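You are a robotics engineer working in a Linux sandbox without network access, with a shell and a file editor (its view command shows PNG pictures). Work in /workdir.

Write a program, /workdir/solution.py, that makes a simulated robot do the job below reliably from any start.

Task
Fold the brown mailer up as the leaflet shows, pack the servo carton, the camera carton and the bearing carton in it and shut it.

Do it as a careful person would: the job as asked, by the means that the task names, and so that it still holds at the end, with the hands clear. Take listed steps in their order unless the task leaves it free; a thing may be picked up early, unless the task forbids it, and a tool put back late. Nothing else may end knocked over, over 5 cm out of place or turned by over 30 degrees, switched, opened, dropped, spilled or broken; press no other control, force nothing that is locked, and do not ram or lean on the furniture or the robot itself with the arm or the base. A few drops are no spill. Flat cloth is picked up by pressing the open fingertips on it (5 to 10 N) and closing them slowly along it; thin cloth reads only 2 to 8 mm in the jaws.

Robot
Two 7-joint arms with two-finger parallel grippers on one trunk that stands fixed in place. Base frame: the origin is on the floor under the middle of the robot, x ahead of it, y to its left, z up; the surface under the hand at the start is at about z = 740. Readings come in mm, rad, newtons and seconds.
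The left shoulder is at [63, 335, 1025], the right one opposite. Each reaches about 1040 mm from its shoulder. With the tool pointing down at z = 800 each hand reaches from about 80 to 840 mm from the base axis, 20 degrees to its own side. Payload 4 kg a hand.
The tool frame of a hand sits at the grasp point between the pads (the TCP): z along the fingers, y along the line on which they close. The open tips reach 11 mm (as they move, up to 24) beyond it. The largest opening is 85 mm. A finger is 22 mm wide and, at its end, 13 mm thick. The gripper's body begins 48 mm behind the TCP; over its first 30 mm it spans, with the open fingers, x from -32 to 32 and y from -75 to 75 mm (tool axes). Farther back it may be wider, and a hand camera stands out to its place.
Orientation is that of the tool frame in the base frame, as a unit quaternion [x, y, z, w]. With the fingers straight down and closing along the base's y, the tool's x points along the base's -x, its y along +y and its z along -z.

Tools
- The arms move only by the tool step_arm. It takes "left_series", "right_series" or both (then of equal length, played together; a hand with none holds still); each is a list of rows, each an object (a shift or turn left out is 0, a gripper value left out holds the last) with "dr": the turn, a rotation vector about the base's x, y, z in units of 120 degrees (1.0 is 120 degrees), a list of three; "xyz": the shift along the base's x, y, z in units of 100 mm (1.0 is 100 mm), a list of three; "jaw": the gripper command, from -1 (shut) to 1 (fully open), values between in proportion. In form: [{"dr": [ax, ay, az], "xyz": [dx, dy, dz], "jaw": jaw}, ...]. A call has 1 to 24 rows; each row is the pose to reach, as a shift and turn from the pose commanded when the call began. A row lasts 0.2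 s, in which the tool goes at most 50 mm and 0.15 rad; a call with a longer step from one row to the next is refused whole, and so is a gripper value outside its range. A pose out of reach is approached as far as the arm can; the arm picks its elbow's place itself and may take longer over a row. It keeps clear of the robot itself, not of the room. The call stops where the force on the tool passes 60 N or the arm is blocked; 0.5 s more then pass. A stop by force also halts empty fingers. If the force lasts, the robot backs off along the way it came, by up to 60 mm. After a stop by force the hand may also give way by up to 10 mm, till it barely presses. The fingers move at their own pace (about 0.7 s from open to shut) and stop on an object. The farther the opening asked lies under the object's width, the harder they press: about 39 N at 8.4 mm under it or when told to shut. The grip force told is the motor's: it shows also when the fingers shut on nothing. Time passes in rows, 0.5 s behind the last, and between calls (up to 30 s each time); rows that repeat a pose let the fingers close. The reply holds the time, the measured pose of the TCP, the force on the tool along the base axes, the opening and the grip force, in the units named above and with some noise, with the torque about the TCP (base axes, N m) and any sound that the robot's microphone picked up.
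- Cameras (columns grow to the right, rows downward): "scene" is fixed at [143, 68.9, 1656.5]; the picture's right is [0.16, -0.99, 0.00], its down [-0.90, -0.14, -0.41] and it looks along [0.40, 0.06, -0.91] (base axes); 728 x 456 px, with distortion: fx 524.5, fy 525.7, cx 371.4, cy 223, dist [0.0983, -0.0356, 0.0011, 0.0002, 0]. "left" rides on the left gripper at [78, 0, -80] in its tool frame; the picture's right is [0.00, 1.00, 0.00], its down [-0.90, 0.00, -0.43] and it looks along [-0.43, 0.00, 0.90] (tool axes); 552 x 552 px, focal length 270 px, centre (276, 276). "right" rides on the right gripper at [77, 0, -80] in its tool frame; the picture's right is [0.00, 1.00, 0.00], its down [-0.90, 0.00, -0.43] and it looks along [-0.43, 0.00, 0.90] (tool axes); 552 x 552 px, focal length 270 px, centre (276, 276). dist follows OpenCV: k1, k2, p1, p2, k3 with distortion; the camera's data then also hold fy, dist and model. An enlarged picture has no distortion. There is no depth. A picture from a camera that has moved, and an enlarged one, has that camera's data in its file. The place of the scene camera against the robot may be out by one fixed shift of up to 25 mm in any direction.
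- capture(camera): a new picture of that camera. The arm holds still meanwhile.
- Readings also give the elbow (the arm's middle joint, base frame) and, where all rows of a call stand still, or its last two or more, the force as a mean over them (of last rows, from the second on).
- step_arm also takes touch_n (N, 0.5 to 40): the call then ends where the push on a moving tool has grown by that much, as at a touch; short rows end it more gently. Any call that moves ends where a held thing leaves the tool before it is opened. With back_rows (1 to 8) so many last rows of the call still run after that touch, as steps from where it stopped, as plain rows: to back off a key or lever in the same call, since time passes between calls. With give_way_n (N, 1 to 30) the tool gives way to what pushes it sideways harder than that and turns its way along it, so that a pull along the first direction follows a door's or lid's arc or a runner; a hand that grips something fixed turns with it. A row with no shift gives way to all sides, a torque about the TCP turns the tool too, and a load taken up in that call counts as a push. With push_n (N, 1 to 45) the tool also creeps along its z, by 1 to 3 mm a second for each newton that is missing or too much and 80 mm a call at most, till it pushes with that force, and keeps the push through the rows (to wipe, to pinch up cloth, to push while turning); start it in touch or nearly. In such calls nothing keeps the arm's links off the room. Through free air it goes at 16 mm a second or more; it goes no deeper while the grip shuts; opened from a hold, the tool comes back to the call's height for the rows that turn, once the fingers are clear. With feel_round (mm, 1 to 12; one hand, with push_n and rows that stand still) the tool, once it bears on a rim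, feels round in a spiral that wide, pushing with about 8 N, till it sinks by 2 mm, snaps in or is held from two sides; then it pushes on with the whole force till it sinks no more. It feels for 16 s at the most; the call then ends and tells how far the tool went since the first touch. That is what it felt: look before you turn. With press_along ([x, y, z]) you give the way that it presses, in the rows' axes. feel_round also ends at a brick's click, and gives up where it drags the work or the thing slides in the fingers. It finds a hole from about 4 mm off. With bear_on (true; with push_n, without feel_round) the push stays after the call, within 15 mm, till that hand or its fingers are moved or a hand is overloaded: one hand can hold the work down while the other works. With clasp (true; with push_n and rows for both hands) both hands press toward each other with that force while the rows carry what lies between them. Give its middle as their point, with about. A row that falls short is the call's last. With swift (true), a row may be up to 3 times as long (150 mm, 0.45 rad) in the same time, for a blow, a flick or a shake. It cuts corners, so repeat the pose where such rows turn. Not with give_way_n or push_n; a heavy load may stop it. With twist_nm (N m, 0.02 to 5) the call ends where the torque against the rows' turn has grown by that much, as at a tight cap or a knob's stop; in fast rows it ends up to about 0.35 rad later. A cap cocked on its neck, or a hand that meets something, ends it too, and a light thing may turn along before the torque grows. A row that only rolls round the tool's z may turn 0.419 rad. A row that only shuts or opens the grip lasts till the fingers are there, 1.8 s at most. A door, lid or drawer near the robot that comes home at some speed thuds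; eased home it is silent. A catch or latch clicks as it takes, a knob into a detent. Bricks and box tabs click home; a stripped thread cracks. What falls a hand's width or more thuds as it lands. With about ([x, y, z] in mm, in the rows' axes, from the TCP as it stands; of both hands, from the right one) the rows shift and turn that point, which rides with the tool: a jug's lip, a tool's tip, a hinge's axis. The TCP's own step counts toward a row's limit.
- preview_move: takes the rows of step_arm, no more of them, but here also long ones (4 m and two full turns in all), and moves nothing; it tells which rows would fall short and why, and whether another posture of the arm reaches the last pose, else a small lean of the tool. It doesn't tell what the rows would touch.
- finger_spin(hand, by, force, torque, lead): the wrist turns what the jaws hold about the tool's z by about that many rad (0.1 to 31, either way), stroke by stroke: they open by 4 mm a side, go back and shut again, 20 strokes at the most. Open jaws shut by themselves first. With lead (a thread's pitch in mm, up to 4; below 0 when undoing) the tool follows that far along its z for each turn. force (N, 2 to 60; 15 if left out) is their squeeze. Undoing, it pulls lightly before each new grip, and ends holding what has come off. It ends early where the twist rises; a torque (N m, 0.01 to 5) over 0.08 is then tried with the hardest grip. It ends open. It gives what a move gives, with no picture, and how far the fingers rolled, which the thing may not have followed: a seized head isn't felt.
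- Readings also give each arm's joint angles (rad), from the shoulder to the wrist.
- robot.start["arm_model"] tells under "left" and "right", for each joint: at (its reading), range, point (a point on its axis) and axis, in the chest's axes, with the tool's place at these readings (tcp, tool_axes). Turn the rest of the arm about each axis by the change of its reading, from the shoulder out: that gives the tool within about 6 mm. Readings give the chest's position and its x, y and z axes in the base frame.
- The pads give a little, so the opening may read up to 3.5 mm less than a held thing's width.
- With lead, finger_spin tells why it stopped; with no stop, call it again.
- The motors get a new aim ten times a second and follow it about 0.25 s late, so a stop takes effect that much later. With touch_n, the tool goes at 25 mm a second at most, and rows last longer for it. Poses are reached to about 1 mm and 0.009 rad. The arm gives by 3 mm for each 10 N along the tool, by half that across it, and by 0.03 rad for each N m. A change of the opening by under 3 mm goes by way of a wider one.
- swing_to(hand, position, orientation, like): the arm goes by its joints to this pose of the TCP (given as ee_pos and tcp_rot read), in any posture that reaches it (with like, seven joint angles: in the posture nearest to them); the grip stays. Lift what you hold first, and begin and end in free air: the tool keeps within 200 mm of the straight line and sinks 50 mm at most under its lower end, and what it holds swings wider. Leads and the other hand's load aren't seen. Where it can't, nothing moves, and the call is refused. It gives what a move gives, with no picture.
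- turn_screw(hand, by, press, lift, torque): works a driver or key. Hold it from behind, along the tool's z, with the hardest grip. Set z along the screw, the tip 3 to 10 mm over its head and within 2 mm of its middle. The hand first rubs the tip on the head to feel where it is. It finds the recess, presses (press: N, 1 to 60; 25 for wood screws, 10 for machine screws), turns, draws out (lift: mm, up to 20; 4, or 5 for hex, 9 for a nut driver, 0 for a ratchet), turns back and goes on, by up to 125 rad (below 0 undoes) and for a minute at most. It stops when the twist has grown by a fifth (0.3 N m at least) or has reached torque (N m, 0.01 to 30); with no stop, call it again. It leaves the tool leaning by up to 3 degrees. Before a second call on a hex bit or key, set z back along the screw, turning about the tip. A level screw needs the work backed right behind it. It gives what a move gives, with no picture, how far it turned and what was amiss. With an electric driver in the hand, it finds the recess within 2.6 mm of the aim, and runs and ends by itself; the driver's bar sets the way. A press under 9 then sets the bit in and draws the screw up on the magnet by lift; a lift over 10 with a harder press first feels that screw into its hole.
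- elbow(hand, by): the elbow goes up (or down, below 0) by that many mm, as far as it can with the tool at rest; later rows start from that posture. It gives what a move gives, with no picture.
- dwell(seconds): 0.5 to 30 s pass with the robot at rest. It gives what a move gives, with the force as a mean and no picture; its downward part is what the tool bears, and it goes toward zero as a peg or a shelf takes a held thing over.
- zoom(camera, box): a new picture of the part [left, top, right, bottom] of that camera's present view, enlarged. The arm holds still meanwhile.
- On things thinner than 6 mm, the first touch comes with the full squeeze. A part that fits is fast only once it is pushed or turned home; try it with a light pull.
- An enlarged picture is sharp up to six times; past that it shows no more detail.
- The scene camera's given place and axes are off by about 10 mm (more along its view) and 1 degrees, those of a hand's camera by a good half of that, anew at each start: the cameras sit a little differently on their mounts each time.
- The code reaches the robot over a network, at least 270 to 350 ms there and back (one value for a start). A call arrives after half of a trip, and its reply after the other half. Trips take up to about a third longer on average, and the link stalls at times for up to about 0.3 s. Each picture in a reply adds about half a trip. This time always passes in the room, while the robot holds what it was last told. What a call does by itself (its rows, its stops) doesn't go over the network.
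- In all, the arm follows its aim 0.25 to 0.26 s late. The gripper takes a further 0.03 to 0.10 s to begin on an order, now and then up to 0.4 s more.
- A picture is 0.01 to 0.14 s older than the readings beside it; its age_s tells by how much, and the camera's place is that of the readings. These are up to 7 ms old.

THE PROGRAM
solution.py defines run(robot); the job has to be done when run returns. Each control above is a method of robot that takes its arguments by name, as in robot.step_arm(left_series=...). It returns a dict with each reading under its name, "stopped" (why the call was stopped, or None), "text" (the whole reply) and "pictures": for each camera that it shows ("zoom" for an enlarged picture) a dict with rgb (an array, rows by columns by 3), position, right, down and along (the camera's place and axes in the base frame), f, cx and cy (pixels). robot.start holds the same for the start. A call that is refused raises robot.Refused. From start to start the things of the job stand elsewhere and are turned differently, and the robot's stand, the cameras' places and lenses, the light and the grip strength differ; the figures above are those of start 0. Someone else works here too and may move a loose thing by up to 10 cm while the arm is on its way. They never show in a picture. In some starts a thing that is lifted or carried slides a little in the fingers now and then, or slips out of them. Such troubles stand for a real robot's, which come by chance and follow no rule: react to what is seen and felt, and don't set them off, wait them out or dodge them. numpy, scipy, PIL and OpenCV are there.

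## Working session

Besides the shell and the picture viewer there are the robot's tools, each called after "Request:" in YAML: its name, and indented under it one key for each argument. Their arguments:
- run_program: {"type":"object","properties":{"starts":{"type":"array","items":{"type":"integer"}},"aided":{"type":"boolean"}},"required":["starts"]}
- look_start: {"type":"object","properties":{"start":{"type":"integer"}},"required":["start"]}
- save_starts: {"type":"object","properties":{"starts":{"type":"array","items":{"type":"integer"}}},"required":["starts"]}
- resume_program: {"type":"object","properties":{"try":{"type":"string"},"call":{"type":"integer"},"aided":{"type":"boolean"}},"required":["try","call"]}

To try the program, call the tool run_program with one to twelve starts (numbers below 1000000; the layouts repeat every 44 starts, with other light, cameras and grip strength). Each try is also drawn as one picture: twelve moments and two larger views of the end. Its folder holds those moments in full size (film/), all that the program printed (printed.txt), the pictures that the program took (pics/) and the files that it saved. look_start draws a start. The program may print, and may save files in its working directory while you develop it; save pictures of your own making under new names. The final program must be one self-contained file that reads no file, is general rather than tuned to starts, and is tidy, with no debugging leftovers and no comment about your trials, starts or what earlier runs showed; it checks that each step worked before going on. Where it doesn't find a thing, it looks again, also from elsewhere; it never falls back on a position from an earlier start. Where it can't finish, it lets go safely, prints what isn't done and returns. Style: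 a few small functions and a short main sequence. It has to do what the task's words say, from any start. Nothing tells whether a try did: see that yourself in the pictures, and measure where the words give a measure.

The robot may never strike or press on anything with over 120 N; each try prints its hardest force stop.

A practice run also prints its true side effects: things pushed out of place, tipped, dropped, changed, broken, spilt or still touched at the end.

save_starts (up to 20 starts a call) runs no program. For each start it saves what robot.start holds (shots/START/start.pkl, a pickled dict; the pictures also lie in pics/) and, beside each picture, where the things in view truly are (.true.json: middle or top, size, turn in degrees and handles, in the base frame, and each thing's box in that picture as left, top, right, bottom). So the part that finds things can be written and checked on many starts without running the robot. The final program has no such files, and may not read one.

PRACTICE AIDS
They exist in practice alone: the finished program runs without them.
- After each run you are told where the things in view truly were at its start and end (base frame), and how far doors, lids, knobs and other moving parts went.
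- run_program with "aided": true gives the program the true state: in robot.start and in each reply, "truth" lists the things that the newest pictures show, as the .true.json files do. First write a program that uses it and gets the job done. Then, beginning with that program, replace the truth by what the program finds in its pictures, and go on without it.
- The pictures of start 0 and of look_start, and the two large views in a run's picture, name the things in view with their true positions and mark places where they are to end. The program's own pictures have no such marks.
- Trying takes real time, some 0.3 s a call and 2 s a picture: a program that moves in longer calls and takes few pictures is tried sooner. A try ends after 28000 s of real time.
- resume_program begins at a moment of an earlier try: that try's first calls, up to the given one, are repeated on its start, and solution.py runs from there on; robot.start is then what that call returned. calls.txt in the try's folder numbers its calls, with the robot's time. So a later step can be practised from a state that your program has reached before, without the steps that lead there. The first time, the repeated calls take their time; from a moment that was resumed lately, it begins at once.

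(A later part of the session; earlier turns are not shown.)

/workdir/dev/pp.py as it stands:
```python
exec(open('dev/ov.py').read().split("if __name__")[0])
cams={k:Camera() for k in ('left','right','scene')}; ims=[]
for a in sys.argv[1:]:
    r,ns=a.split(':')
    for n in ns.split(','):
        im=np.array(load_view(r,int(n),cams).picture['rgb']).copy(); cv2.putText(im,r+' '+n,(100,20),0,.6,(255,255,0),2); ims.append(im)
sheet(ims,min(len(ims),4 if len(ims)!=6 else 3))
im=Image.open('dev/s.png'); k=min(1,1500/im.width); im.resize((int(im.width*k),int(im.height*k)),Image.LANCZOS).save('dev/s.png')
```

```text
truly, parts that move: brown mailer left back ear turns from 90 (shut) to 0 (open) degrees: 0 at the start, -1 to 151.3 on the way, 89.4 at the end; brown mailer left outer wall turns from 90 (shut) to 0 (open) degrees: -0 at the start, -0 to 90.5 on the way, 89.6 at the end; brown mailer left wall top turns from 90 (shut) to 0 (open) degrees: -0 at the start, -2.8 to 87.9 on the way, 83.8 at the end; brown mailer left lid wing turns from 90 (shut) to 0 (open) degrees: 0 at the start, 0 to 162.5 on the way, 89.6 at the end; brown mailer left inner wall turns from 90 (shut) to 0 (open) degrees: -0 at the start, -0 to 128.2 on the way, 95.5 at the end; brown mailer back wall turns from 90 (shut) to 0 (open) degrees: -0 at the start, -0 to 92.4 on the way, 89.2 at the end; brown mailer lid turns from 90 (shut) to 0 (open) degrees: -0 at the start, -0.2 to 92.9 on the way, 92.8 at the end; brown mailer left front ear turns from 90 (shut) to 0 (open) degrees: -0 at the start, -11.1 to 156.1 on the way, 89.5 at the end
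make_room: the servo carton is not in the fingers
put_in: the camera carton is not in the fingers
The mailer is folded, packed and shut.

start 160: the program ran to its end; ended at 1698 s after 761 calls; force stops 0; side effects: none; picture: runs/076_start160/film.png
truly, at the start (base frame, mm): brown mailer middle [341.0, 151.0, 741.0], turned -82.0 degrees; servo carton middle [405.0, -146.0, 750.0], turned -21.0 degrees; brown mailer inside top [345.0, 151.0, 742.0], turned -82.0 degrees; camera carton middle [543.0, -81.0, 748.0], turned -109.0 degrees; bearing carton middle [596.0, -161.0, 748.0], turned 108.0 degrees; brown mailer left lid wing middle [488.0, 271.0, 741.0], turned to 0.0 degrees (shut 90.0, open 0.0); brown mailer left back ear middle [406.0, 267.0, 741.0], turned to 0.0 degrees (shut 90.0, open 0.0); brown mailer lid middle [501.0, 173.0, 741.0], turned to -0.0 degrees (shut 90.0, open 0.0); blue plug middle [479.0, -385.0, 745.0], turned -90.0 degrees; brown mailer back wall middle [422.0, 162.0, 741.0], turned to -0.0 degrees (shut 90.0, open 0.0); gear cover middle [488.0, 428.0, 756.0], turned -90.0 degrees; brown mailer tuck flap middle [577.0, 183.0, 741.0], turned to -0.0 degrees (shut 90.0, open 0.0); brown mailer left outer wall middle [325.0, 267.0, 741.0], turned to -0.0 degrees (shut 90.0, open 0.0); brown mailer left wall top middle [321.0, 300.0, 741.0], turned to -0.0 degrees (shut 90.0, open 0.0); pin cap middle [360.0, 418.0, 752.0], turned 90.0 degrees; brown mailer left inner wall middle [316.0, 332.0, 741.0], turned to -0.0 degrees (shut 90.0, open 0.0)
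truly, at the end (base frame, mm): brown mailer middle [393.0, 110.0, 741.0], turned -68.0 degrees; brown mailer right wall top middle [425.0, 32.0, 802.0], turned to 85.0 degrees (shut 90.0, open 0.0); gear arm middle [360.0, 495.0, 757.0], turned -90.0 degrees; pin cap middle [360.0, 418.0, 752.0], turned 90.0 degrees; claw link middle [295.0, 495.0, 757.0], turned -90.0 degrees; brown mailer right front ear middle [399.0, 21.0, 769.0], turned to 89.5 degrees (shut 90.0, open 0.0); parts board middle [410.0, 470.0, 747.0], turned -90.0 degrees; pin cap middle [295.0, 418.0, 752.0], turned 90.0 degrees; brown mailer right outer wall middle [427.0, 29.0, 772.0], turned to 89.6 degrees (shut 90.0, open 0.0); brown mailer right lid wing middle [427.0, 40.0, 777.0], turned to 89.0 degrees (shut 90.0, open 0.0); brown mailer right inner wall middle [424.0, 35.0, 773.0], turned to 94.3 degrees (shut 90.0, open 0.0); right claw finger middle [482.0, 512.0, 764.0], turned -90.0 degrees; gear cover middle [488.0, 428.0, 756.0], turned -90.0 degrees; brown mailer lid middle [397.0, 112.0, 800.0], turned to 95.1 degrees (shut 90.0, open 0.0); brown mailer front wall middle [347.0, 91.0, 771.0], turned to 91.2 degrees (shut 90.0, open 0.0); brown mailer tuck flap middle [350.0, 92.0, 771.0], turned to 84.2 degrees (shut 90.0, open 0.0)
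truly, parts that move: brown mailer left lid wing turns from 90 (shut) to 0 (open) degrees: 0 at the start, 0 to 164.7 on the way, 90.4 at the end; brown mailer left back ear turns from 90 (shut) to 0 (open) degrees: 0 at the start, -1 to 146.9 on the way, 89.4 at the end; brown mailer lid turns from 90 (shut) to 0 (open) degrees: -0 at the start, -0 to 99.5 on the way, 95.1 at the end; brown mailer back wall turns from 90 (shut) to 0 (open) degrees: -0 at the start, -0.1 to 90.8 on the way, 87.1 at the end; brown mailer tuck flap turns from 90 (shut) to 0 (open) degrees: -0 at the start, -38.7 to 111.7 on the way, 84.2 at the end; brown mailer left outer wall turns from 90 (shut) to 0 (open) degrees: -0 at the start, -0 to 90.5 on the way, 89.6 at the end; brown mailer left wall top turns from 90 (shut) to 0 (open) degrees: -0 at the start, -2.9 to 85.8 on the way, 82.9 at the end; brown mailer left inner wall turns from 90 (shut) to 0 (open) degrees: -0 at the start, -0 to 127.5 on the way, 96.4 at the end
shut: the lid crease stands at 76 degrees
shut: the lid crease stands at 78 degrees
shut: the lid crease stands at 79 degrees
shut: the lid crease stands at 78 degrees
The mailer is folded, packed and shut.

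start 162: the program ran to its end; ended at 1316 s after 622 calls; force stops 0; side effects: none; picture: runs/076_start162/film.png
truly, at the start (base frame, mm): brown mailer middle [389.0, 200.0, 741.0], turned -102.0 degrees; servo carton middle [575.0, 24.0, 750.0], turned 80.0 degrees; brown mailer inside top [393.0, 199.0, 742.0], turned -102.0 degrees; camera carton middle [517.0, -84.0, 748.0], turned -168.0 degrees; bearing carton middle [394.0, -68.0, 748.0], turned 114.0 degrees; brown mailer right lid wing middle [528.0, 69.0, 741.0], turned to 0.0 degrees (shut 90.0, open 0.0); blue plug middle [528.0, -285.0, 745.0], turned -90.0 degrees; brown mailer right back ear middle [446.0, 79.0, 741.0], turned to 0.0 degrees (shut 90.0, open 0.0); brown mailer right inner wall middle [352.0, 21.0, 741.0], turned to -0.0 degrees (shut 90.0, open 0.0); brown mailer right wall top middle [359.0, 53.0, 741.0], turned to -0.0 degrees (shut 90.0, open 0.0); brown mailer left back ear middle [490.0, 288.0, 741.0], turned to 0.0 degrees (shut 90.0, open 0.0); blue plug middle [528.0, -345.0, 745.0], turned -90.0 degrees; blue lead middle [421.0, -315.0, 742.0]; brown mailer right outer wall middle [365.0, 85.0, 741.0], turned to -0.0 degrees (shut 90.0, open 0.0); brown mailer back wall middle [469.0, 183.0, 741.0], turned to -0.0 degrees (shut 90.0, open 0.0); brown mailer left outer wall middle [414.0, 315.0, 741.0], turned to -0.0 degrees (shut 90.0, open 0.0)
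truly, at the end (base frame, mm): brown mailer middle [497.0, 193.0, 741.0], turned -83.0 degrees; pin cap middle [345.0, 518.0, 752.0], turned 90.0 degrees; pin cap middle [410.0, 518.0, 752.0], turned 90.0 degrees; claw link middle [345.0, 595.0, 757.0], turned -90.0 degrees; gear arm middle [410.0, 595.0, 757.0], turned -90.0 degrees; parts board middle [460.0, 570.0, 747.0], turned -90.0 degrees; brown mailer left wall top middle [487.0, 277.0, 802.0], turned to 87.6 degrees (shut 90.0, open 0.0); gear cover middle [538.0, 528.0, 756.0], turned -90.0 degrees; brown mailer right wall top middle [507.0, 109.0, 802.0], turned to 86.9 degrees (shut 90.0, open 0.0); brown mailer left outer wall middle [487.0, 279.0, 772.0], turned to 89.6 degrees (shut 90.0, open 0.0); brown mailer left lid wing middle [488.0, 270.0, 778.0], turned to 89.0 degrees (shut 90.0, open 0.0); right claw finger middle [532.0, 612.0, 764.0], turned -90.0 degrees; brown mailer left inner wall middle [487.0, 273.0, 773.0], turned to 91.8 degrees (shut 90.0, open 0.0); brown mailer right front ear middle [478.0, 106.0, 770.0], turned to 89.4 degrees (shut 90.0, open 0.0); brown mailer right outer wall middle [507.0, 106.0, 772.0], turned to 89.6 degrees (shut 90.0, open 0.0); brown mailer right lid wing middle [506.0, 116.0, 777.0], turned to 90.8 degrees (shut 90.0, open 0.0)
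truly, parts that move: brown mailer right lid wing turns from 90 (shut) to 0 (open) degrees: 0 at the start, 0 to 163.8 on the way, 90.8 at the end; brown mailer right back ear turns from 90 (shut) to 0 (open) degrees: 0 at the start, -7 to 145.1 on the way, 89.5 at the end; brown mailer right inner wall turns from 90 (shut) to 0 (open) degrees: -0 at the start, -0 to 127.9 on the way, 92.4 at the end; brown mailer right wall top turns from 90 (shut) to 0 (open) degrees: -0 at the start, -1.5 to 89.5 on the way, 86.9 at the end; brown mailer left back ear turns from 90 (shut) to 0 (open) degrees: 0 at the start, -1 to 149.4 on the way, 91.1 at the end; brown mailer right outer wall turns from 90 (shut) to 0 (open) degrees: -0 at the start, -1.9 to 90.5 on the way, 89.6 at the end; brown mailer back wall turns from 90 (shut) to 0 (open) degrees: -0 at the start, -0.1 to 92.4 on the way, 91.2 at the end; brown mailer left outer wall turns from 90 (shut) to 0 (open) degrees: -0 at the start, -0 to 90.6 on the way, 89.6 at the end
make_room: the servo carton is not in the fingers
The mailer is folded, packed and shut.

start 163: the program ran to its end; ended at 1370 s after 638 calls; force stops 0; side effects: none; picture: runs/076_start163/film.png
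truly, at the start (base frame, mm): brown mailer middle [417.0, 10.0, 741.0], turned -106.0 degrees; servo carton middle [465.0, -177.0, 750.0], turned -66.0 degrees; brown mailer inside top [421.0, 9.0, 742.0], turned -106.0 degrees; camera carton middle [726.0, -155.0, 748.0], turned -38.0 degrees; bearing carton middle [595.0, -205.0, 748.0], turned -157.0 degrees; blue plug middle [579.0, -385.0, 745.0], turned -90.0 degrees; blue lead middle [471.0, -415.0, 742.0]; brown mailer left back ear middle [523.0, 90.0, 741.0], turned to 0.0 degrees (shut 90.0, open 0.0); blue plug middle [579.0, -445.0, 745.0], turned -90.0 degrees; brown mailer left wall top middle [459.0, 155.0, 741.0], turned to -0.0 degrees (shut 90.0, open 0.0); brown mailer left inner wall middle [468.0, 186.0, 741.0], turned to -0.0 degrees (shut 90.0, open 0.0); brown mailer left outer wall middle [450.0, 123.0, 741.0], turned to -0.0 degrees (shut 90.0, open 0.0); brown mailer left lid wing middle [600.0, 61.0, 741.0], turned to 0.0 degrees (shut 90.0, open 0.0); red plug middle [579.0, -524.0, 746.0], turned -90.0 degrees; brown mailer left front ear middle [370.0, 134.0, 741.0], turned to -0.0 degrees (shut 90.0, open 0.0); brown mailer back wall middle [496.0, -13.0, 741.0], turned to -0.0 degrees (shut 90.0, open 0.0)
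truly, at the end (base frame, mm): brown mailer middle [469.0, 144.0, 741.0], turned -79.0 degrees; pin cap middle [395.0, 418.0, 752.0], turned 90.0 degrees; pin cap middle [460.0, 418.0, 752.0], turned 90.0 degrees; brown mailer right wall top middle [485.0, 61.0, 802.0], turned to 88.3 degrees (shut 90.0, open 0.0); brown mailer right front ear middle [457.0, 55.0, 770.0], turned to 89.4 degrees (shut 90.0, open 0.0); parts board middle [510.0, 470.0, 747.0], turned -90.0 degrees; brown mailer right outer wall middle [485.0, 58.0, 772.0], turned to 89.5 degrees (shut 90.0, open 0.0); brown mailer right lid wing middle [485.0, 68.0, 778.0], turned to 89.8 degrees (shut 90.0, open 0.0); brown mailer right inner wall middle [484.0, 64.0, 772.0], turned to 91.0 degrees (shut 90.0, open 0.0); brown mailer left wall top middle [453.0, 227.0, 802.0], turned to 83.3 degrees (shut 90.0, open 0.0); brown mailer lid middle [470.0, 144.0, 800.0], turned to 91.9 degrees (shut 90.0, open 0.0); brown mailer front wall middle [419.0, 134.0, 771.0], turned to 90.3 degrees (shut 90.0, open 0.0); brown mailer tuck flap middle [421.0, 134.0, 771.0], turned to 87.6 degrees (shut 90.0, open 0.0); gear cover middle [588.0, 428.0, 756.0], turned -90.0 degrees; brown mailer left outer wall middle [452.0, 229.0, 772.0], turned to 89.6 degrees (shut 90.0, open 0.0); brown mailer left front ear middle [424.0, 221.0, 770.0], turned to 89.5 degrees (shut 90.0, open 0.0)
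truly, parts that move: brown mailer left back ear turns from 90 (shut) to 0 (open) degrees: 0 at the start, -0.9 to 147.9 on the way, 90.4 at the end; brown mailer left wall top turns from 90 (shut) to 0 (open) degrees: -0 at the start, -2.4 to 86.9 on the way, 83.3 at the end; brown mailer left inner wall turns from 90 (shut) to 0 (open) degrees: -0 at the start, -0 to 126.7 on the way, 96 at the end; brown mailer left outer wall turns from 90 (shut) to 0 (open) degrees: -0 at the start, -0.1 to 90.6 on the way, 89.6 at the end; brown mailer left lid wing turns from 90 (shut) to 0 (open) degrees: 0 at the start, 0 to 164.2 on the way, 90.5 at the end; brown mailer left front ear turns from 90 (shut) to 0 (open) degrees: -0 at the start, -12.5 to 154 on the way, 89.5 at the end; brown mailer back wall turns from 90 (shut) to 0 (open) degrees: -0 at the start, -0 to 92.4 on the way, 90.1 at the end; brown mailer right lid wing turns from 90 (shut) to 0 (open) degrees: 0 at the start, 0 to 161.7 on the way, 89.8 at the end
fold_ear: the mailer has slid away
The mailer is folded, packed and shut.
```

```bash
cd /workdir; W=230 dev/L 076_start160 16 'held-stop' | cut -c1-230 | awk '/STEP 20/{f=1} f' | head -90
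```

```text
#448 STEP 20 put_in right bearing -2 19.5
#452 carton bearing [596. -162.5 108. ] err [0. -1.5 0. ] [58.8, -327.6, 8. ]), 0)
#454 carton bearing [596. -162. 108.] err [0. -1. 0.] [58.8, -327.6, 8. ]), 0)
#464 fit 1 m 1.10 d 0.6 [465. 144.8 12.8] err [0. -0.2 -0.2] 
#474 fit 1 m 1.08 d 0.6 [465.2 144.9 13.1] err [0.2 -0.1 0.1] 
#474 carton bearing [477. 147.5 12.8] err [-1. 1.5 1.8] [12.9, -1.9, 10. ]), 0)
#474 STEP 21 fold_wing left
#479 fit 1 m 0.90 d 0.4 [464.7 145.7 13. ] err [-0.3 0.7 -0. ] 
#482 fit 1 m 0.70 d 0.4 [464.9 145.7 12.8] err [-0.1 0.7 -0.2] 
#489 fit 1 m 1.08 d 0.3 [465. 145.7 13.2] err [-0. -0.3 0.2] 
#499 fit 1 m 1.05 d 0.3 [465.3 147.4 13.2] err [-0.7 0.4 0.2] 
#499 fit 1 m 1.04 d 0.3 [465.3 147.4 13.2] err [-0.7 0.4 0.2] 
#499 confirm left wing 90 | Fr 86/87 Ba 86/86 Li 4/-2 LBE 89/90 LW 91/90 LO 90/89 LR 83/85 RFE 91/90 RBE 91/90 RW 0/6 RO 90/90 RR 88/85
#499 STEP 22 fold_tuck right
#508 fit 1 m 1.00 d 0.5 [464.3 146.5 13.2] err [-1.7 -0.5 0.2] 
#511 fit 1 m 1.05 d 0.5 [464.7 146.8 13.4] err [-1.3 -0.2 0.4] 
#517 fit 1 m 1.14 d 0.6 [465.1 146.1 13.4] err [-0.9 -0.9 0.4] 
#533 fit 1 m 1.21 d 0.7 [467.2 145.3 13.3] err [-0.8 -0.7 0.3] 
#533 fit 1 m 1.20 d 0.7 [467.3 145.2 13.3] err [-0.7 -0.8 0.3] 
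#533 confirm tuck 55 | Fr 86/87 Ba 86/86 Li 4/4 Tu 56/55 LFE 91/90 LBE 91/90 LW 91/90 LO 90/90 LR 83/85 LI 96/95 RR 88/85
#533 STEP 23 fold_wing right
#536 fit 1 m 1.01 d 0.5 [466.9 145.7 13.3] err [-1.1 -0.3 0.3] 
#542 fit 1 m 1.07 d 0.3 [467.4 145.4 13.1] err [-0.6 -0.6 0.1] 
#553 fit 1 m 1.01 d 0.3 [468.3 144.6 12.9] err [-0.7 -0.4 -0.1] 
#553 fit 1 m 1.01 d 0.3 [468.3 144.6 12.9] err [-0.7 -0.4 -0.1] 
#553 confirm right wing 90 | Fr 86/87 Ba 87/86 Li 4/5 Tu 56/56 LFE 91/90 LW 91/90 LO 90/90 LR 83/85 LI 96/95 RW 91/90 RR 88/85
#553 STEP 24 shut right
#556 fit 1 m 1.03 d 0.5 [468.5 144.8 13.2] err [-0.5 -0.2 0.2] 
#561 fit 1 m 1.01 d 0.3 [468.4 144.6 12.8] err [-0.6 -0.4 -0.2] 
#575 fit 1 m 0.90 d 0.3 [448.1 136.8 15.3] err [-0.9 -1.2 0.3] 
#575 fit 1 m 1.13 d 0.2 [448.2 136.6 15.2] err [-0.8 -1.4 0.2] 
#575 confirm lid 76 | Fr 86/86 Ba 89/88 Li 76/76 Tu 97/88 LFE 89/90 LW 91/90 LO 90/89 LR 83/85 LI 96/95 RBE 89/88 RW 90/90 RO 90/89 RR 87/85
#575 FAILED the lid crease stands at 76 degrees [10 95 83] F[0 1 0] [128 -98 148] F[0 1 0] 
#588 fit 1 m 1.14 d 0.4 [447.2 137.3 15.4] err [-1.8 -0.7 0.4] 
#591 fit 1 m 1.05 d 0.6 [447. 136.9 15. ] err [-2. -1.1 0. ] 
#598 fit 1 m 1.08 d 0.2 [448. 136.4 15.1] err [-1. -0.6 0.1] 
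#611 fit 1 m 1.03 d 0.3 [428.8 129.2 17.4] err [-1.2 -0.8 0.4] 
#611 fit 1 m 1.07 d 0.2 [429.1 129.2 17.5] err [-0.9 -0.8 0.5] 
#611 confirm lid 78 | Fr 86/86 Ba 86/86 Li 78/78 Tu 94/88 LFE 89/90 LW 90/90 LO 90/89 LR 83/85 LI 96/95 RBE 89/90 RW 90/90 RO 90/88 RR 86/85 RI 93/95
#611 FAILED the lid crease stands at 78 degrees [8 95 86] F[0 0 0] [126 -105 151] F[-1 0 0] 
#626 fit 1 m 1.07 d 0.4 [428.5 129.6 17.7] err [-1.5 -0.4 0.7] 
#629 fit 1 m 1.04 d 0.4 [428.4 129.7 17.6] err [-1.6 -0.3 0.6] 
#636 fit 1 m 1.02 d 0.2 [429.1 128.9 17.5] err [-0.9 -0.1 0.5] 
#649 fit 1 m 1.06 d 0.3 [410.4 121.3 19.8] err [-1.6 -0.7 -0.2] 
#649 fit 1 m 1.05 d 0.2 [410.7 121.3 19.9] err [-1.3 -0.7 -0.1] 
#649 confirm lid 79 | Fr 86/86 Ba 86/86 Li 79/79 Tu 94/88 LFE 89/90 LW 90/90 LO 90/89 LR 83/85 LI 96/95 RBE 89/90 RW 90/90 RO 90/88 RR 86/85 RI 93/95
#649 FAILED the lid crease stands at 79 degrees [9 95 83] F[-1 -1 0] [128 -103 151] F[0 -1 0] 
#662 fit 1 m 1.14 d 0.4 [410.2 121.5 20. ] err [-1.8 -0.5 0. ] 
#665 fit 1 m 1.06 d 0.4 [410.3 121.4 19.9] err [-1.7 -0.6 -0.1] 
#672 fit 1 m 1.07 d 0.2 [411. 120.7 19.8] err [-1. -0.3 -0.2] 
#685 fit 1 m 0.84 d 0.3 [391.2 111.7 22.5] err [-0.8 -0.3 0.5] 
#685 fit 1 m 1.08 d 0.2 [391.3 111.6 22.5] err [-0.7 -0.4 0.5] 
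#685 confirm lid 78 | Fr 85/86 Ba 87/87 Li 78/78 Tu 95/88 LFE 89/90 LBE 89/90 LW 90/90 LO 90/89 LR 83/85 LI 96/95 RBE 89/90 RW 90/90 RO 90/88 RR 86/85 RI 93/95
#685 FAILED the lid crease stands at 78 degrees [10 94 83] F[0 0 0] [128 -103 149] F[0 -1 0] 
#699 fit 1 m 1.13 d 0.4 [390.1 112. 22.6] err [-1.9 0. 0.6] 
#702 fit 1 m 0.97 d 0.4 [390.2 112. 22.3] err [-1.8 -0. 0.3] 
#710 fit 1 m 1.01 d 0.2 [391.4 111.1 22.4] err [-0.6 -0.9 0.4] 
#723 fit 1 m 1.05 d 0.2 [391.3 111.1 22.4] err [-0.7 0.1 0.4] 
#723 fit 1 m 1.04 d 0.2 [391.3 111.1 22.5] err [-0.7 0.1 0.5] 
#723 confirm lid 89 | Fr 85/86 Ba 83/83 Li 100/89 Tu 79/88 LFE 89/90 LBE 89/90 LW 90/90 LO 90/90 LR 83/85 LI 96/95 RBE 89/90 RW 89/90 RO 90/88 RR 86/85 RI 94/95
#723 STEP 25 square_ends right
#732 fit 1 m 1.34 d 0.4 [391.1 111. 22.5] err [-0.9 -0. 0.5] 
#735 fit 1 m 1.40 d 0.5 [391.3 111.2 22.7] err [-0.7 0.2 0.7] 
#742 fit 1 m 1.10 d 0.2 [391.9 110.3 22.5] err [-1.1 -0.7 0.5] 
#757 fit 1 m 1.07 d 0.2 [392.6 109.5 22.5] err [-0.4 -0.5 0.5] 
#757 fit 1 m 1.07 d 0.2 [392.6 109.5 22.5] err [-0.4 -0.5 0.5] 
#757 confirm lid 95 | Fr 91/92 Ba 87/87 Li 95/95 Tu 84/88 LFE 90/90 LBE 90/90 LW 90/90 LO 90/90 LR 83/85 LI 96/95 RBE 89/88 RW 89/90 RO 90/89 RR 85/85 RI 94/95
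#761 END
```

```bash
cd /workdir; dev/J 076_start160 561 574 | cut -c1-120; echo; dev/J 076_start160 710 722 | cut -c1-120; echo; n=$(grep 'STEP 24' runs/076_start134/log.txt | cut -d' ' -f1 | tr -d '#'); dev/J 076_start134 $((n+8)) $((n+21)) | cut -c1-120; python3 dev/pp.py 076_160:561,574,575,598,610,591
```

```text
#562 | [-14 91 59] F[-4 2 29] | [93 -16 150] F[1 1 0] 
#563 | [-14 91 59] F[-2 3 31] | [-29 -15 117] F[0 1 0] 
#564 | [-14 91 59] F[-3 3 29] | [-40 -15 117] F[-2 -1 3] 
#565 | [-14 91 59] F[-3 2 30] | [-18 -14 102] F[-2 -2 2] 
#566 | [-14 91 59] F[-3 2 29] | [-24 -16 82] F[-4 -2 1] 
#567 | [-13 90 59] F[-2 2 29] | [-30 -16 81] F[2 1 2] 
#568 | [-15 92 83] F[0 1 0] | [-31 -15 81] F[2 0 1] 
#569 | [-15 92 84] F[0 0 0] | [-37 -15 66] F[3 1 9] 
#570 | dwell | [-15 92 84] F[0 0 0] | [-38 -14 65] F[2 1 6] 
#571 | [-16 92 84] F[-1 0 -1] | [-39 -15 88] F[0 0 4] 
#572 | [-15 92 84] F[-1 -1 0] | [-40 -17 145] F[0 0 0] 
#573 | [-15 92 83] F[0 1 0] | [111 -96 148] F[0 1 0] 

#711 | [-15 91 60] F[-2 2 30] | [93 -16 151] F[0 0 0] 
#712 | [-15 91 59] F[-2 2 30] | [-29 -14 116] F[0 1 0] 
#713 | [-15 91 59] F[-1 2 30] | [-39 -14 117] F[0 0 0] 
#714 | [-15 91 59] F[-2 2 30] | [-18 -15 100] F[0 0 0] 
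#715 | [-15 91 60] F[-2 2 30] | [-27 -13 82] F[-4 -1 4] 
#716 | [-15 91 59] F[-1 2 30] | [-33 -15 79] F[1 0 0] 
#717 | [-15 94 84] F[0 -1 0] | [-33 -14 79] F[0 -1 0] 
#718 | [-15 94 85] F[0 0 0] | [-41 -14 62] F[-1 0 3] 
#719 | dwell | [-15 94 85] F[0 0 0] | [-41 -14 62] F[-1 0 3] 
#720 | [-15 94 85] F[0 0 0] | [-42 -15 150] F[0 0 0] 
#721 | [-15 94 85] F[0 0 0] | [111 -100 148] F[0 0 1] 

#555 | [-14 91 60] F[-3 2 30] | [92 -13 149] F[0 0 -1] 
#556 | [-14 90 60] F[-2 3 30] | [-29 -15 117] F[0 0 2] 
#557 | [-14 90 60] F[-3 3 29] | [-38 -15 118] F[0 0 1] 
#558 | [-14 90 60] F[-2 2 30] | [-18 -15 101] F[-2 0 2] 
#559 | [-14 90 60] F[-3 1 29] | [-24 -15 82] F[0 0 3] 
#560 | [-14 90 60] F[-2 2 29] | [-32 -15 80] F[1 0 1] 
#561 | [-15 91 83] F[1 0 0] | [-32 -15 80] F[0 0 0] 
#562 | [-15 91 84] F[0 0 0] | [-40 -14 62] F[0 0 2] 
#563 | dwell | [-15 91 84] F[0 0 0] | [-40 -14 62] F[0 0 1] 
#564 | [-15 91 84] F[0 0 0] | [-41 -14 148] F[0 0 0] 
#565 | [-14 92 84] F[0 0 -1] | [110 -98 150] F[0 0 0] 
```

View /workdir/dev/s.png

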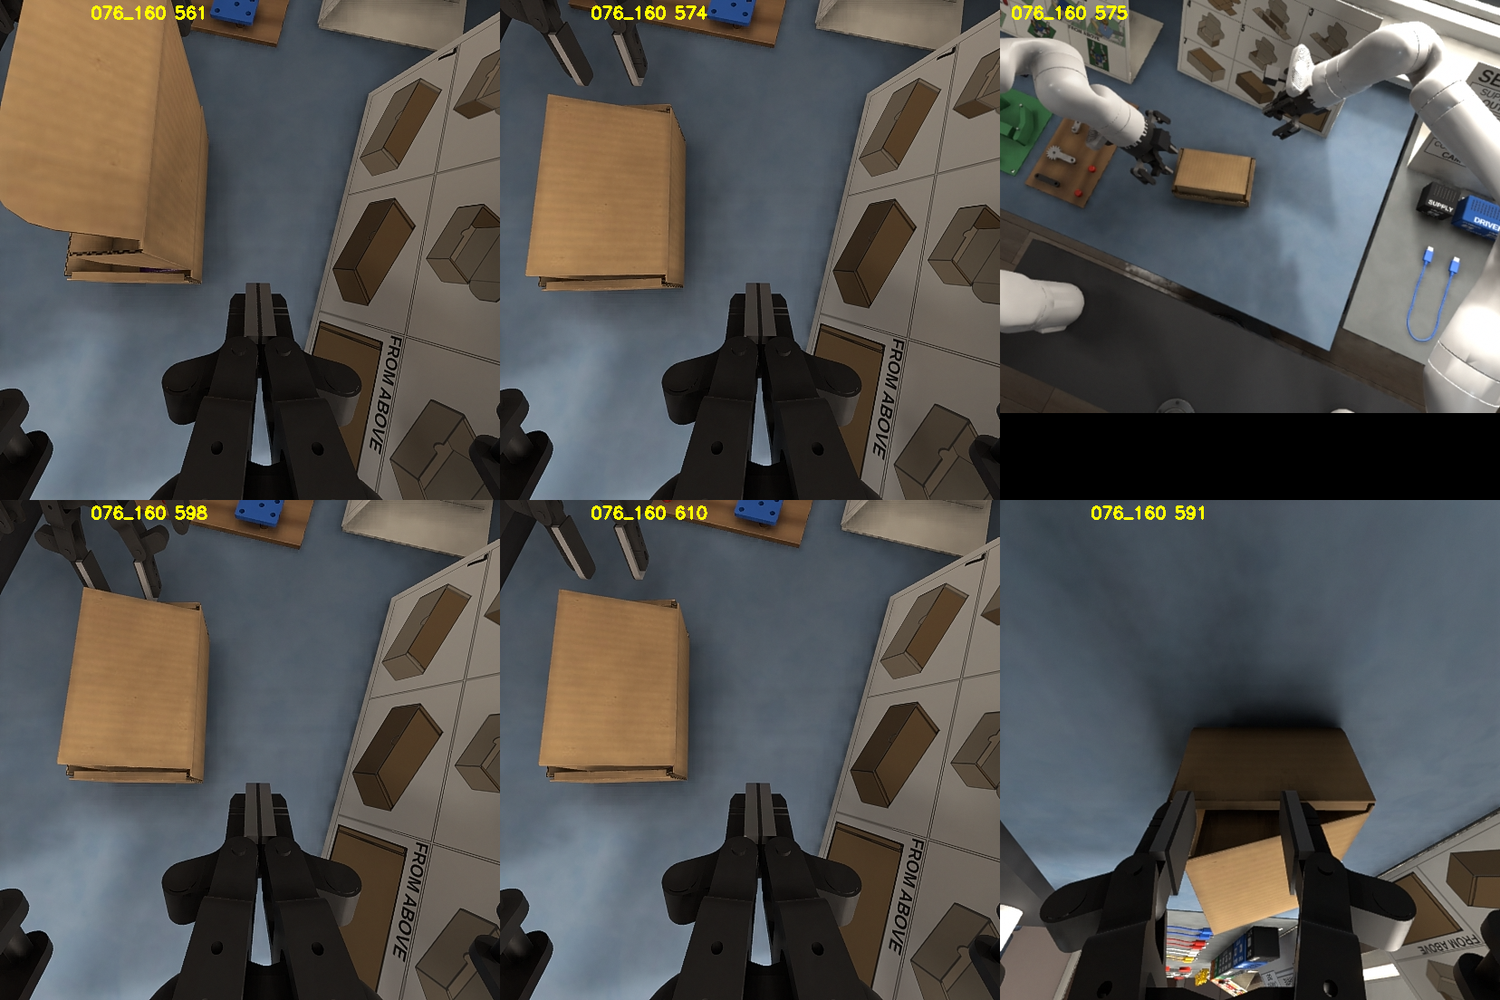

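```bash
cd /workdir; W=200 dev/L 076_start160 16 | awk '/STEP 20/{exit} {print}'; python3 dev/pp.py 076_160:474,517,532; for d in runs/076*; do echo $(basename $d) $(awk '/STEP 16/{f=1} /STEP 21/{f=0} f' $d/log.txt | grep -E 'carton servo' | tail -1 | sed -E 's/.*array//') $(awk '/STEP 16/{f=1} /STEP 21/{f=0} f' $d/log.txt | grep -E 'carton camera' | tail -1 | sed -E 's/.*array//') $(awk '/STEP 16/{f=1} /STEP 21/{f=0} f' $d/log.txt | grep -E 'carton bearing' | tail -1 | sed -E 's/.*array//'); done
```

```text
#372 STEP 16 put_in right servo -12 2.5
#377 carton servo [405. -166.5 12.8] err [0. -0.5 0.8] [-128.4, -289.5, 10. ]), 0)
#379 carton servo [405.5 -166.5 12. ] err [0.5 -0.5 0. ] [-128.4, -289.5, 10. ]), 0)
#399 carton servo [482. 134. 13.5] err [0. 0. 0.5] [14.1, -14.5, 13. ]), 0)
#399 STEP 17 slide_aside right servo -1
#401 carton servo [481.5 134.5 13.5] err [-0.5 0.5 0.5] [14.1, -14.5, 13. ]), 0)
#411 carton servo [492.5 100.5 15.8] err [0.5 -0.5 0.8] [16.4, -48.9, 13. ]), 0)
#411 STEP 18 put_in right camera 36 16.5 -15
#414 carton camera [505. -155. 7.5] err [0. -1. 0.5] [-28.3, -300.3, 8. ]), 0)
#416 carton camera [505. -155. 7.5] err [0. -1. 0.5] [-28.3, -300.3, 8. ]), 0)
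#436 carton camera [469.5 186.5 15. ] err [-0.5 1.5 1. ] [13.9, 37.9, 10. ]), 0)
#436 STEP 19 slide_aside right camera 1
#438 carton camera [469.5 186.5 15.8] err [-0.5 1.5 1.8] [13.9, 37.9, 10. ]), 0)
#448 carton camera [469. 190. 12.8] err [-1. 1. -0.2] [14.8, 41.7, 10. ]), 0)
076_start132 ([ 15.4, -48.6, 13. ]), 0) ([15. , 42.3, 10. ]), 0) ([11.7, -2.7, 10. ]), 0)
076_start134 ([ 13.1, -48.8, 13. ]), 0) ([13.8, 41. , 10. ]), 0) ([14.7, -3.1, 10. ]), 0)
076_start135 ([ 13. , -46.1, 13. ]), 0) ([12.9, 38.1, 10. ]), 0) ([13.9, -2.2, 18. ]), 28)
076_start136 ([ 12.7, -47.1, 13. ]), 0) ([16. , 42.5, 10. ]), 0) ([14.8, -2.4, 10. ]), 0)
076_start139 ([ 15.3, -48.2, 13. ]), 0) ([13.8, 41. , 10. ]), 0) ([16.6, -3.5, 10. ]), 0)
076_start140 ([ 14.7, -47.5, 13. ]), 0) ([16. , 42.5, 10. ]), 0) ([15.6, -3.6, 10. ]), 0)
076_start141 ([ 14.2, -45.3, 13. ]), 0) ([15.5, 40.5, 10. ]), 0) ([13.9, -2.2, 10. ]), 0)
076_start142 ([ 11.7, -46.1, 13. ]), 0) ([15.3, 44.3, 10. ]), 0) ([11.9, -1.7, 10. ]), 0)
076_start159 ([ 14.4, -46.6, 13. ]), 0) ([13.5, 43.2, 10. ]), 0) ([15.7, -3.1, 10. ]), 0)
076_start160 ([ 16.4, -48.9, 13. ]), 0) ([14.8, 41.7, 10. ]), 0) ([12.9, -1.9, 10. ]), 0)
076_start162 ([ 14.7, -46.5, 13. ]), 0) ([16.2, 43.2, 10. ]), 0) ([10.8, -2.5, 10. ]), 0)
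076_start163 ([ 13. , -48.4, 13. ]), 0) ([15.6, 43.8, 10. ]), 0) ([15.7, -3.1, 10. ]), 0)
```

View /workdir/dev/s.png

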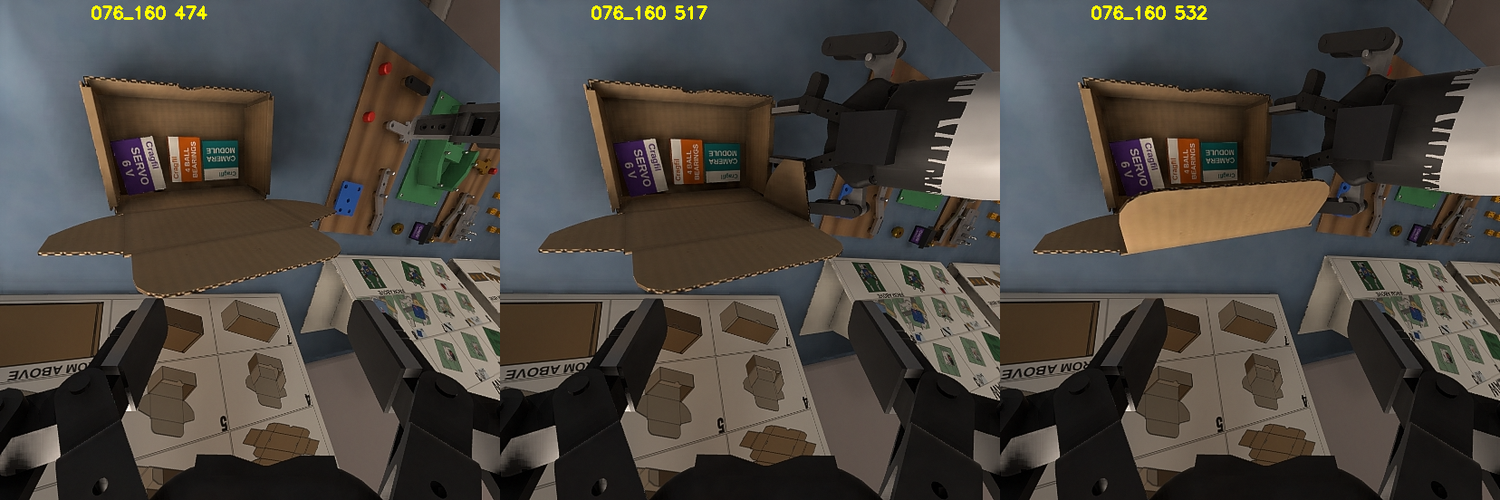

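```bash
cd /workdir; grep -H FAILED runs/07[1246]*/log.txt | sed -E 's/runs.//; s/.log.txt//; s/\[ *-?[0-9]+\.( +-?[0-9]+\.){6} *\]//g; s/ +/ /g' | cut -c1-150; W=150 dev/lg 076 'STOP|SHORT|PULL|LOWER' | grep -B1 -v == | cut -c1-60,120-150
```

```text
071_start21:#163 FAILED the mailer has slid away [ 1 178 68] F[0 0 0] [ -7 -14 2] F[ 2 -13 34] 
071_start21:#392 FAILED the camera carton is not in the fingers [-19 220 140] F[ 0 0 -1] [ 154 -339 45] F[0 0 0] 
071_start33:#104 FAILED the front crease stands at 27 degrees [ -1 45 132] F[0 0 0] [ 0 -179 1] F[-2 -3 23] 
071_start33:#132 FAILED the front crease stands at 27 degrees [ 2 48 130] F[0 0 0] [ 3 -181 0] F[-2 -4 24] 
071_start40:#39 FAILED the servo carton is not in the fingers [ 82 377 279] F[0 0 0] [ -91 -173 52] F[0 0 0] 
072_start1:#417 FAILED the mailer has been moved [-59 203 143] F[0 1 0] [ 48 -18 250] F[-1 -1 -1] 
072_start11:#595 FAILED the lid crease stands at 73 degrees [ 6 94 83] F[0 0 0] [ 124 -102 149] F[-1 0 1] 
072_start11:#632 FAILED the lid crease stands at 74 degrees [ 8 92 85] F[ 1 0 -1] [ 125 -108 152] F[-1 1 0] 
072_start11:#669 FAILED the lid crease stands at 72 degrees [ 4 95 87] F[0 0 0] [ 123 -104 151] F[ 0 -1 0] 
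072_start11:#708 FAILED the lid crease stands at 76 degrees [ 3 95 85] F[ 0 0 -1] [ 124 -105 148] F[-1 0 0] 
072_start11:#746 FAILED the lid crease stands at 50 degrees [ 6 95 86] F[0 1 0] [ 119 -105 149] F[0 0 0] 
072_start4:#430 FAILED the camera carton is not in the fingers [-21 219 139] F[ 0 2 -2] [ -96 -148 46] F[-1 4 1] 
074_start1:#373 FAILED the mailer has been moved [-20 247 141] F[0 0 0] [ 58 7 249] F[0 0 0] 
076_start132:#378 FAILED the servo carton is not in the fingers [-22 221 140] F[1 0 0] [ -21 -219 51] F[-1 2 0] 
076_start159:#39 FAILED the servo carton is not in the fingers [-79 269 278] F[-1 0 -1] [ 238 -176 52] F[1 0 0] 
076_start159:#424 FAILED the camera carton is not in the fingers [-19 220 141] F[0 0 0] [ -22 -223 48] F[ 1 0 -2] 
076_start160:#575 FAILED the lid crease stands at 76 degrees [10 95 83] F[0 1 0] [128 -98 148] F[0 1 0] 
076_start160:#611 FAILED the lid crease stands at 78 degrees [ 8 95 86] F[0 0 0] [ 126 -105 151] F[-1 0 0] 
076_start160:#649 FAILED the lid crease stands at 79 degrees [ 9 95 83] F[-1 -1 0] [ 128 -103 151] F[ 0 -1 0] 
076_start160:#685 FAILED the lid crease stands at 78 degrees [10 94 83] F[0 0 0] [ 128 -103 149] F[ 0 -1 0] 
076_start162:#42 FAILED the servo carton is not in the fingers [-78 262 279] F[ 0 0 -1] [ 280 -238 33] F[-1 1 -1] 
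076_start163:#198 FAILED the mailer has slid away [-83 165 69] F[0 0 1] [-10 -11 2] F[ 7 -7 34] 
== 076_start132
#265 STOP stopped in row 4 (left hand): the force on the too4] F[-2  1  4] [  -9 -112   91]
#401 STOP stopped in row 5 (right hand): the force on the to 140] F[0 0 0] [-151 -234   13]
#402 LOWER 4.0 over [-150 -234   15] F[ 0  0 -1]
--
== 076_start139
#401 STOP stopped in row 5 (right hand): the force on the to 141] F[0 0 1] [ 15 -13  19] F[
#402 LOWER 7.2 over [ 15 -12  20] F[ 0  1 -1]
--
== 076_start159
#60 STOP stopped in row 5 (right hand): the force on the too280] F[0 0 0] [ 253 -277    8] 
#394 STOP stopped in row 5 (right hand): the force on the to 141] F[0 1 0] [ 16 -14  17] F[
#395 LOWER 6.4 over [ 16 -13  19] F[ 0  0 -1]
--
== 076_start163
01:16
```

```bash
cd /workdir; W=220 dev/L 076_start163 7 'held-stop' | awk '/STEP 11/{exit} {print}' | cut -c1-170
```

```text
#167 STEP 7 fold_ear left back
#171 fit 1 m 1.11 d 0.3 [463.2 144.5 12.1] err [0.2 -1.5 0.1] 
#178 fit 1 m 1.18 d 0.2 [463.5 145.2 12.2] err [0.5 -1.8 0.2] 
#186 fit 1 m 0.93 d 0.2 [461.4 146.3 11.5] err [-2.6 -1.7 -0.5] 
#186 fit 1 m 1.02 d 0.2 [460.9 146.2 11.3] err [-3.1 -1.8 -0.7] 
#186 confirm left back ear 88 | Fr 86/89 Ba 74/70 LBE 88/88 LW 0/3
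#186 STEP 8 fold_ear left front
#189 fit 1 m 0.94 d 0.3 [463.9 146.5 12. ] err [-0.1 -1.5 0. ] 
#198 fit 1 m 0.95 d 0.3 [481. 138.5 -1.8] err [0. -1.5 0.2] 
#198 fit 1 m 0.96 d 0.3 [481. 138.5 -1.8] err [0. -1.5 0.2] 
#198 confirm left front ear 88 | Fr 86/86 Ba 74/76 Li 0/7 LFE 7/88 LBE 88/88
#198 FAILED the mailer has slid away [-83 165 69] F[0 0 1] [-10 -11 2] F[7 -7 34] 
#211 fit 1 m 1.24 d 0.5 [473.3 139.8 -2.1] err [0.3 -1.2 -0.1] 
#219 fit 1 m 1.22 d 0.4 [461.7 144.4 12.2] err [-0.3 -1.6 0.2] 
#223 fit 1 m 1.37 d 0.3 [462.3 145.2 12.1] err [0.3 -0.8 0.1] 
#229 fit 1 m 0.89 d 0.3 [462.4 144.9 12. ] err [0.4 -2.1 0. ] 
#237 fit 1 m 1.07 d 0.3 [462.8 146. 11.7] err [-0.2 -2. -0.3] 
#237 fit 1 m 1.05 d 0.3 [462.8 146. 11.7] err [-0.2 -2. -0.3] 
#237 confirm left front ear 88 | Fr 76/77 Ba 73/72 LFE 92/88 LBE 87/88
#237 STEP 9 fold_ear right back
#243 fit 1 m 0.93 d 0.3 [462. 144.4 12. ] err [0. -2.6 0. ] 
#249 fit 1 m 1.02 d 0.4 [463. 145.2 12. ] err [1. -1.8 -0. ] 
#257 fit 1 m 0.86 d 0.4 [463.3 144.4 12.1] err [0.3 -1.6 0.1] 
#257 fit 1 m 0.87 d 0.4 [463.3 144.4 12.1] err [0.3 -1.6 0.1] 
#257 confirm right back ear 88 | Fr 76/77 Ba 74/74 Li 0/6 LFE 92/93 LBE 87/88 RBE 87/88 RW 0/-4
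#257 STEP 10 fold_ear right front
#260 fit 1 m 0.91 d 0.3 [462.9 144.4 12.3] err [-0.1 -1.6 0.3] 
#268 fit 1 m 1.03 d 0.2 [463.6 144.1 12.2] err [0.6 -0.9 0.2] 
#268 fit 1 m 1.04 d 0.2 [463.6 144.1 12.2] err [0.6 -0.9 0.2] 
#268 confirm right front ear 88 | Fr 79/78 Ba 74/74 Li 0/7 LFE 92/88 LBE 87/88 RFE 88/88 RBE 87/88
```

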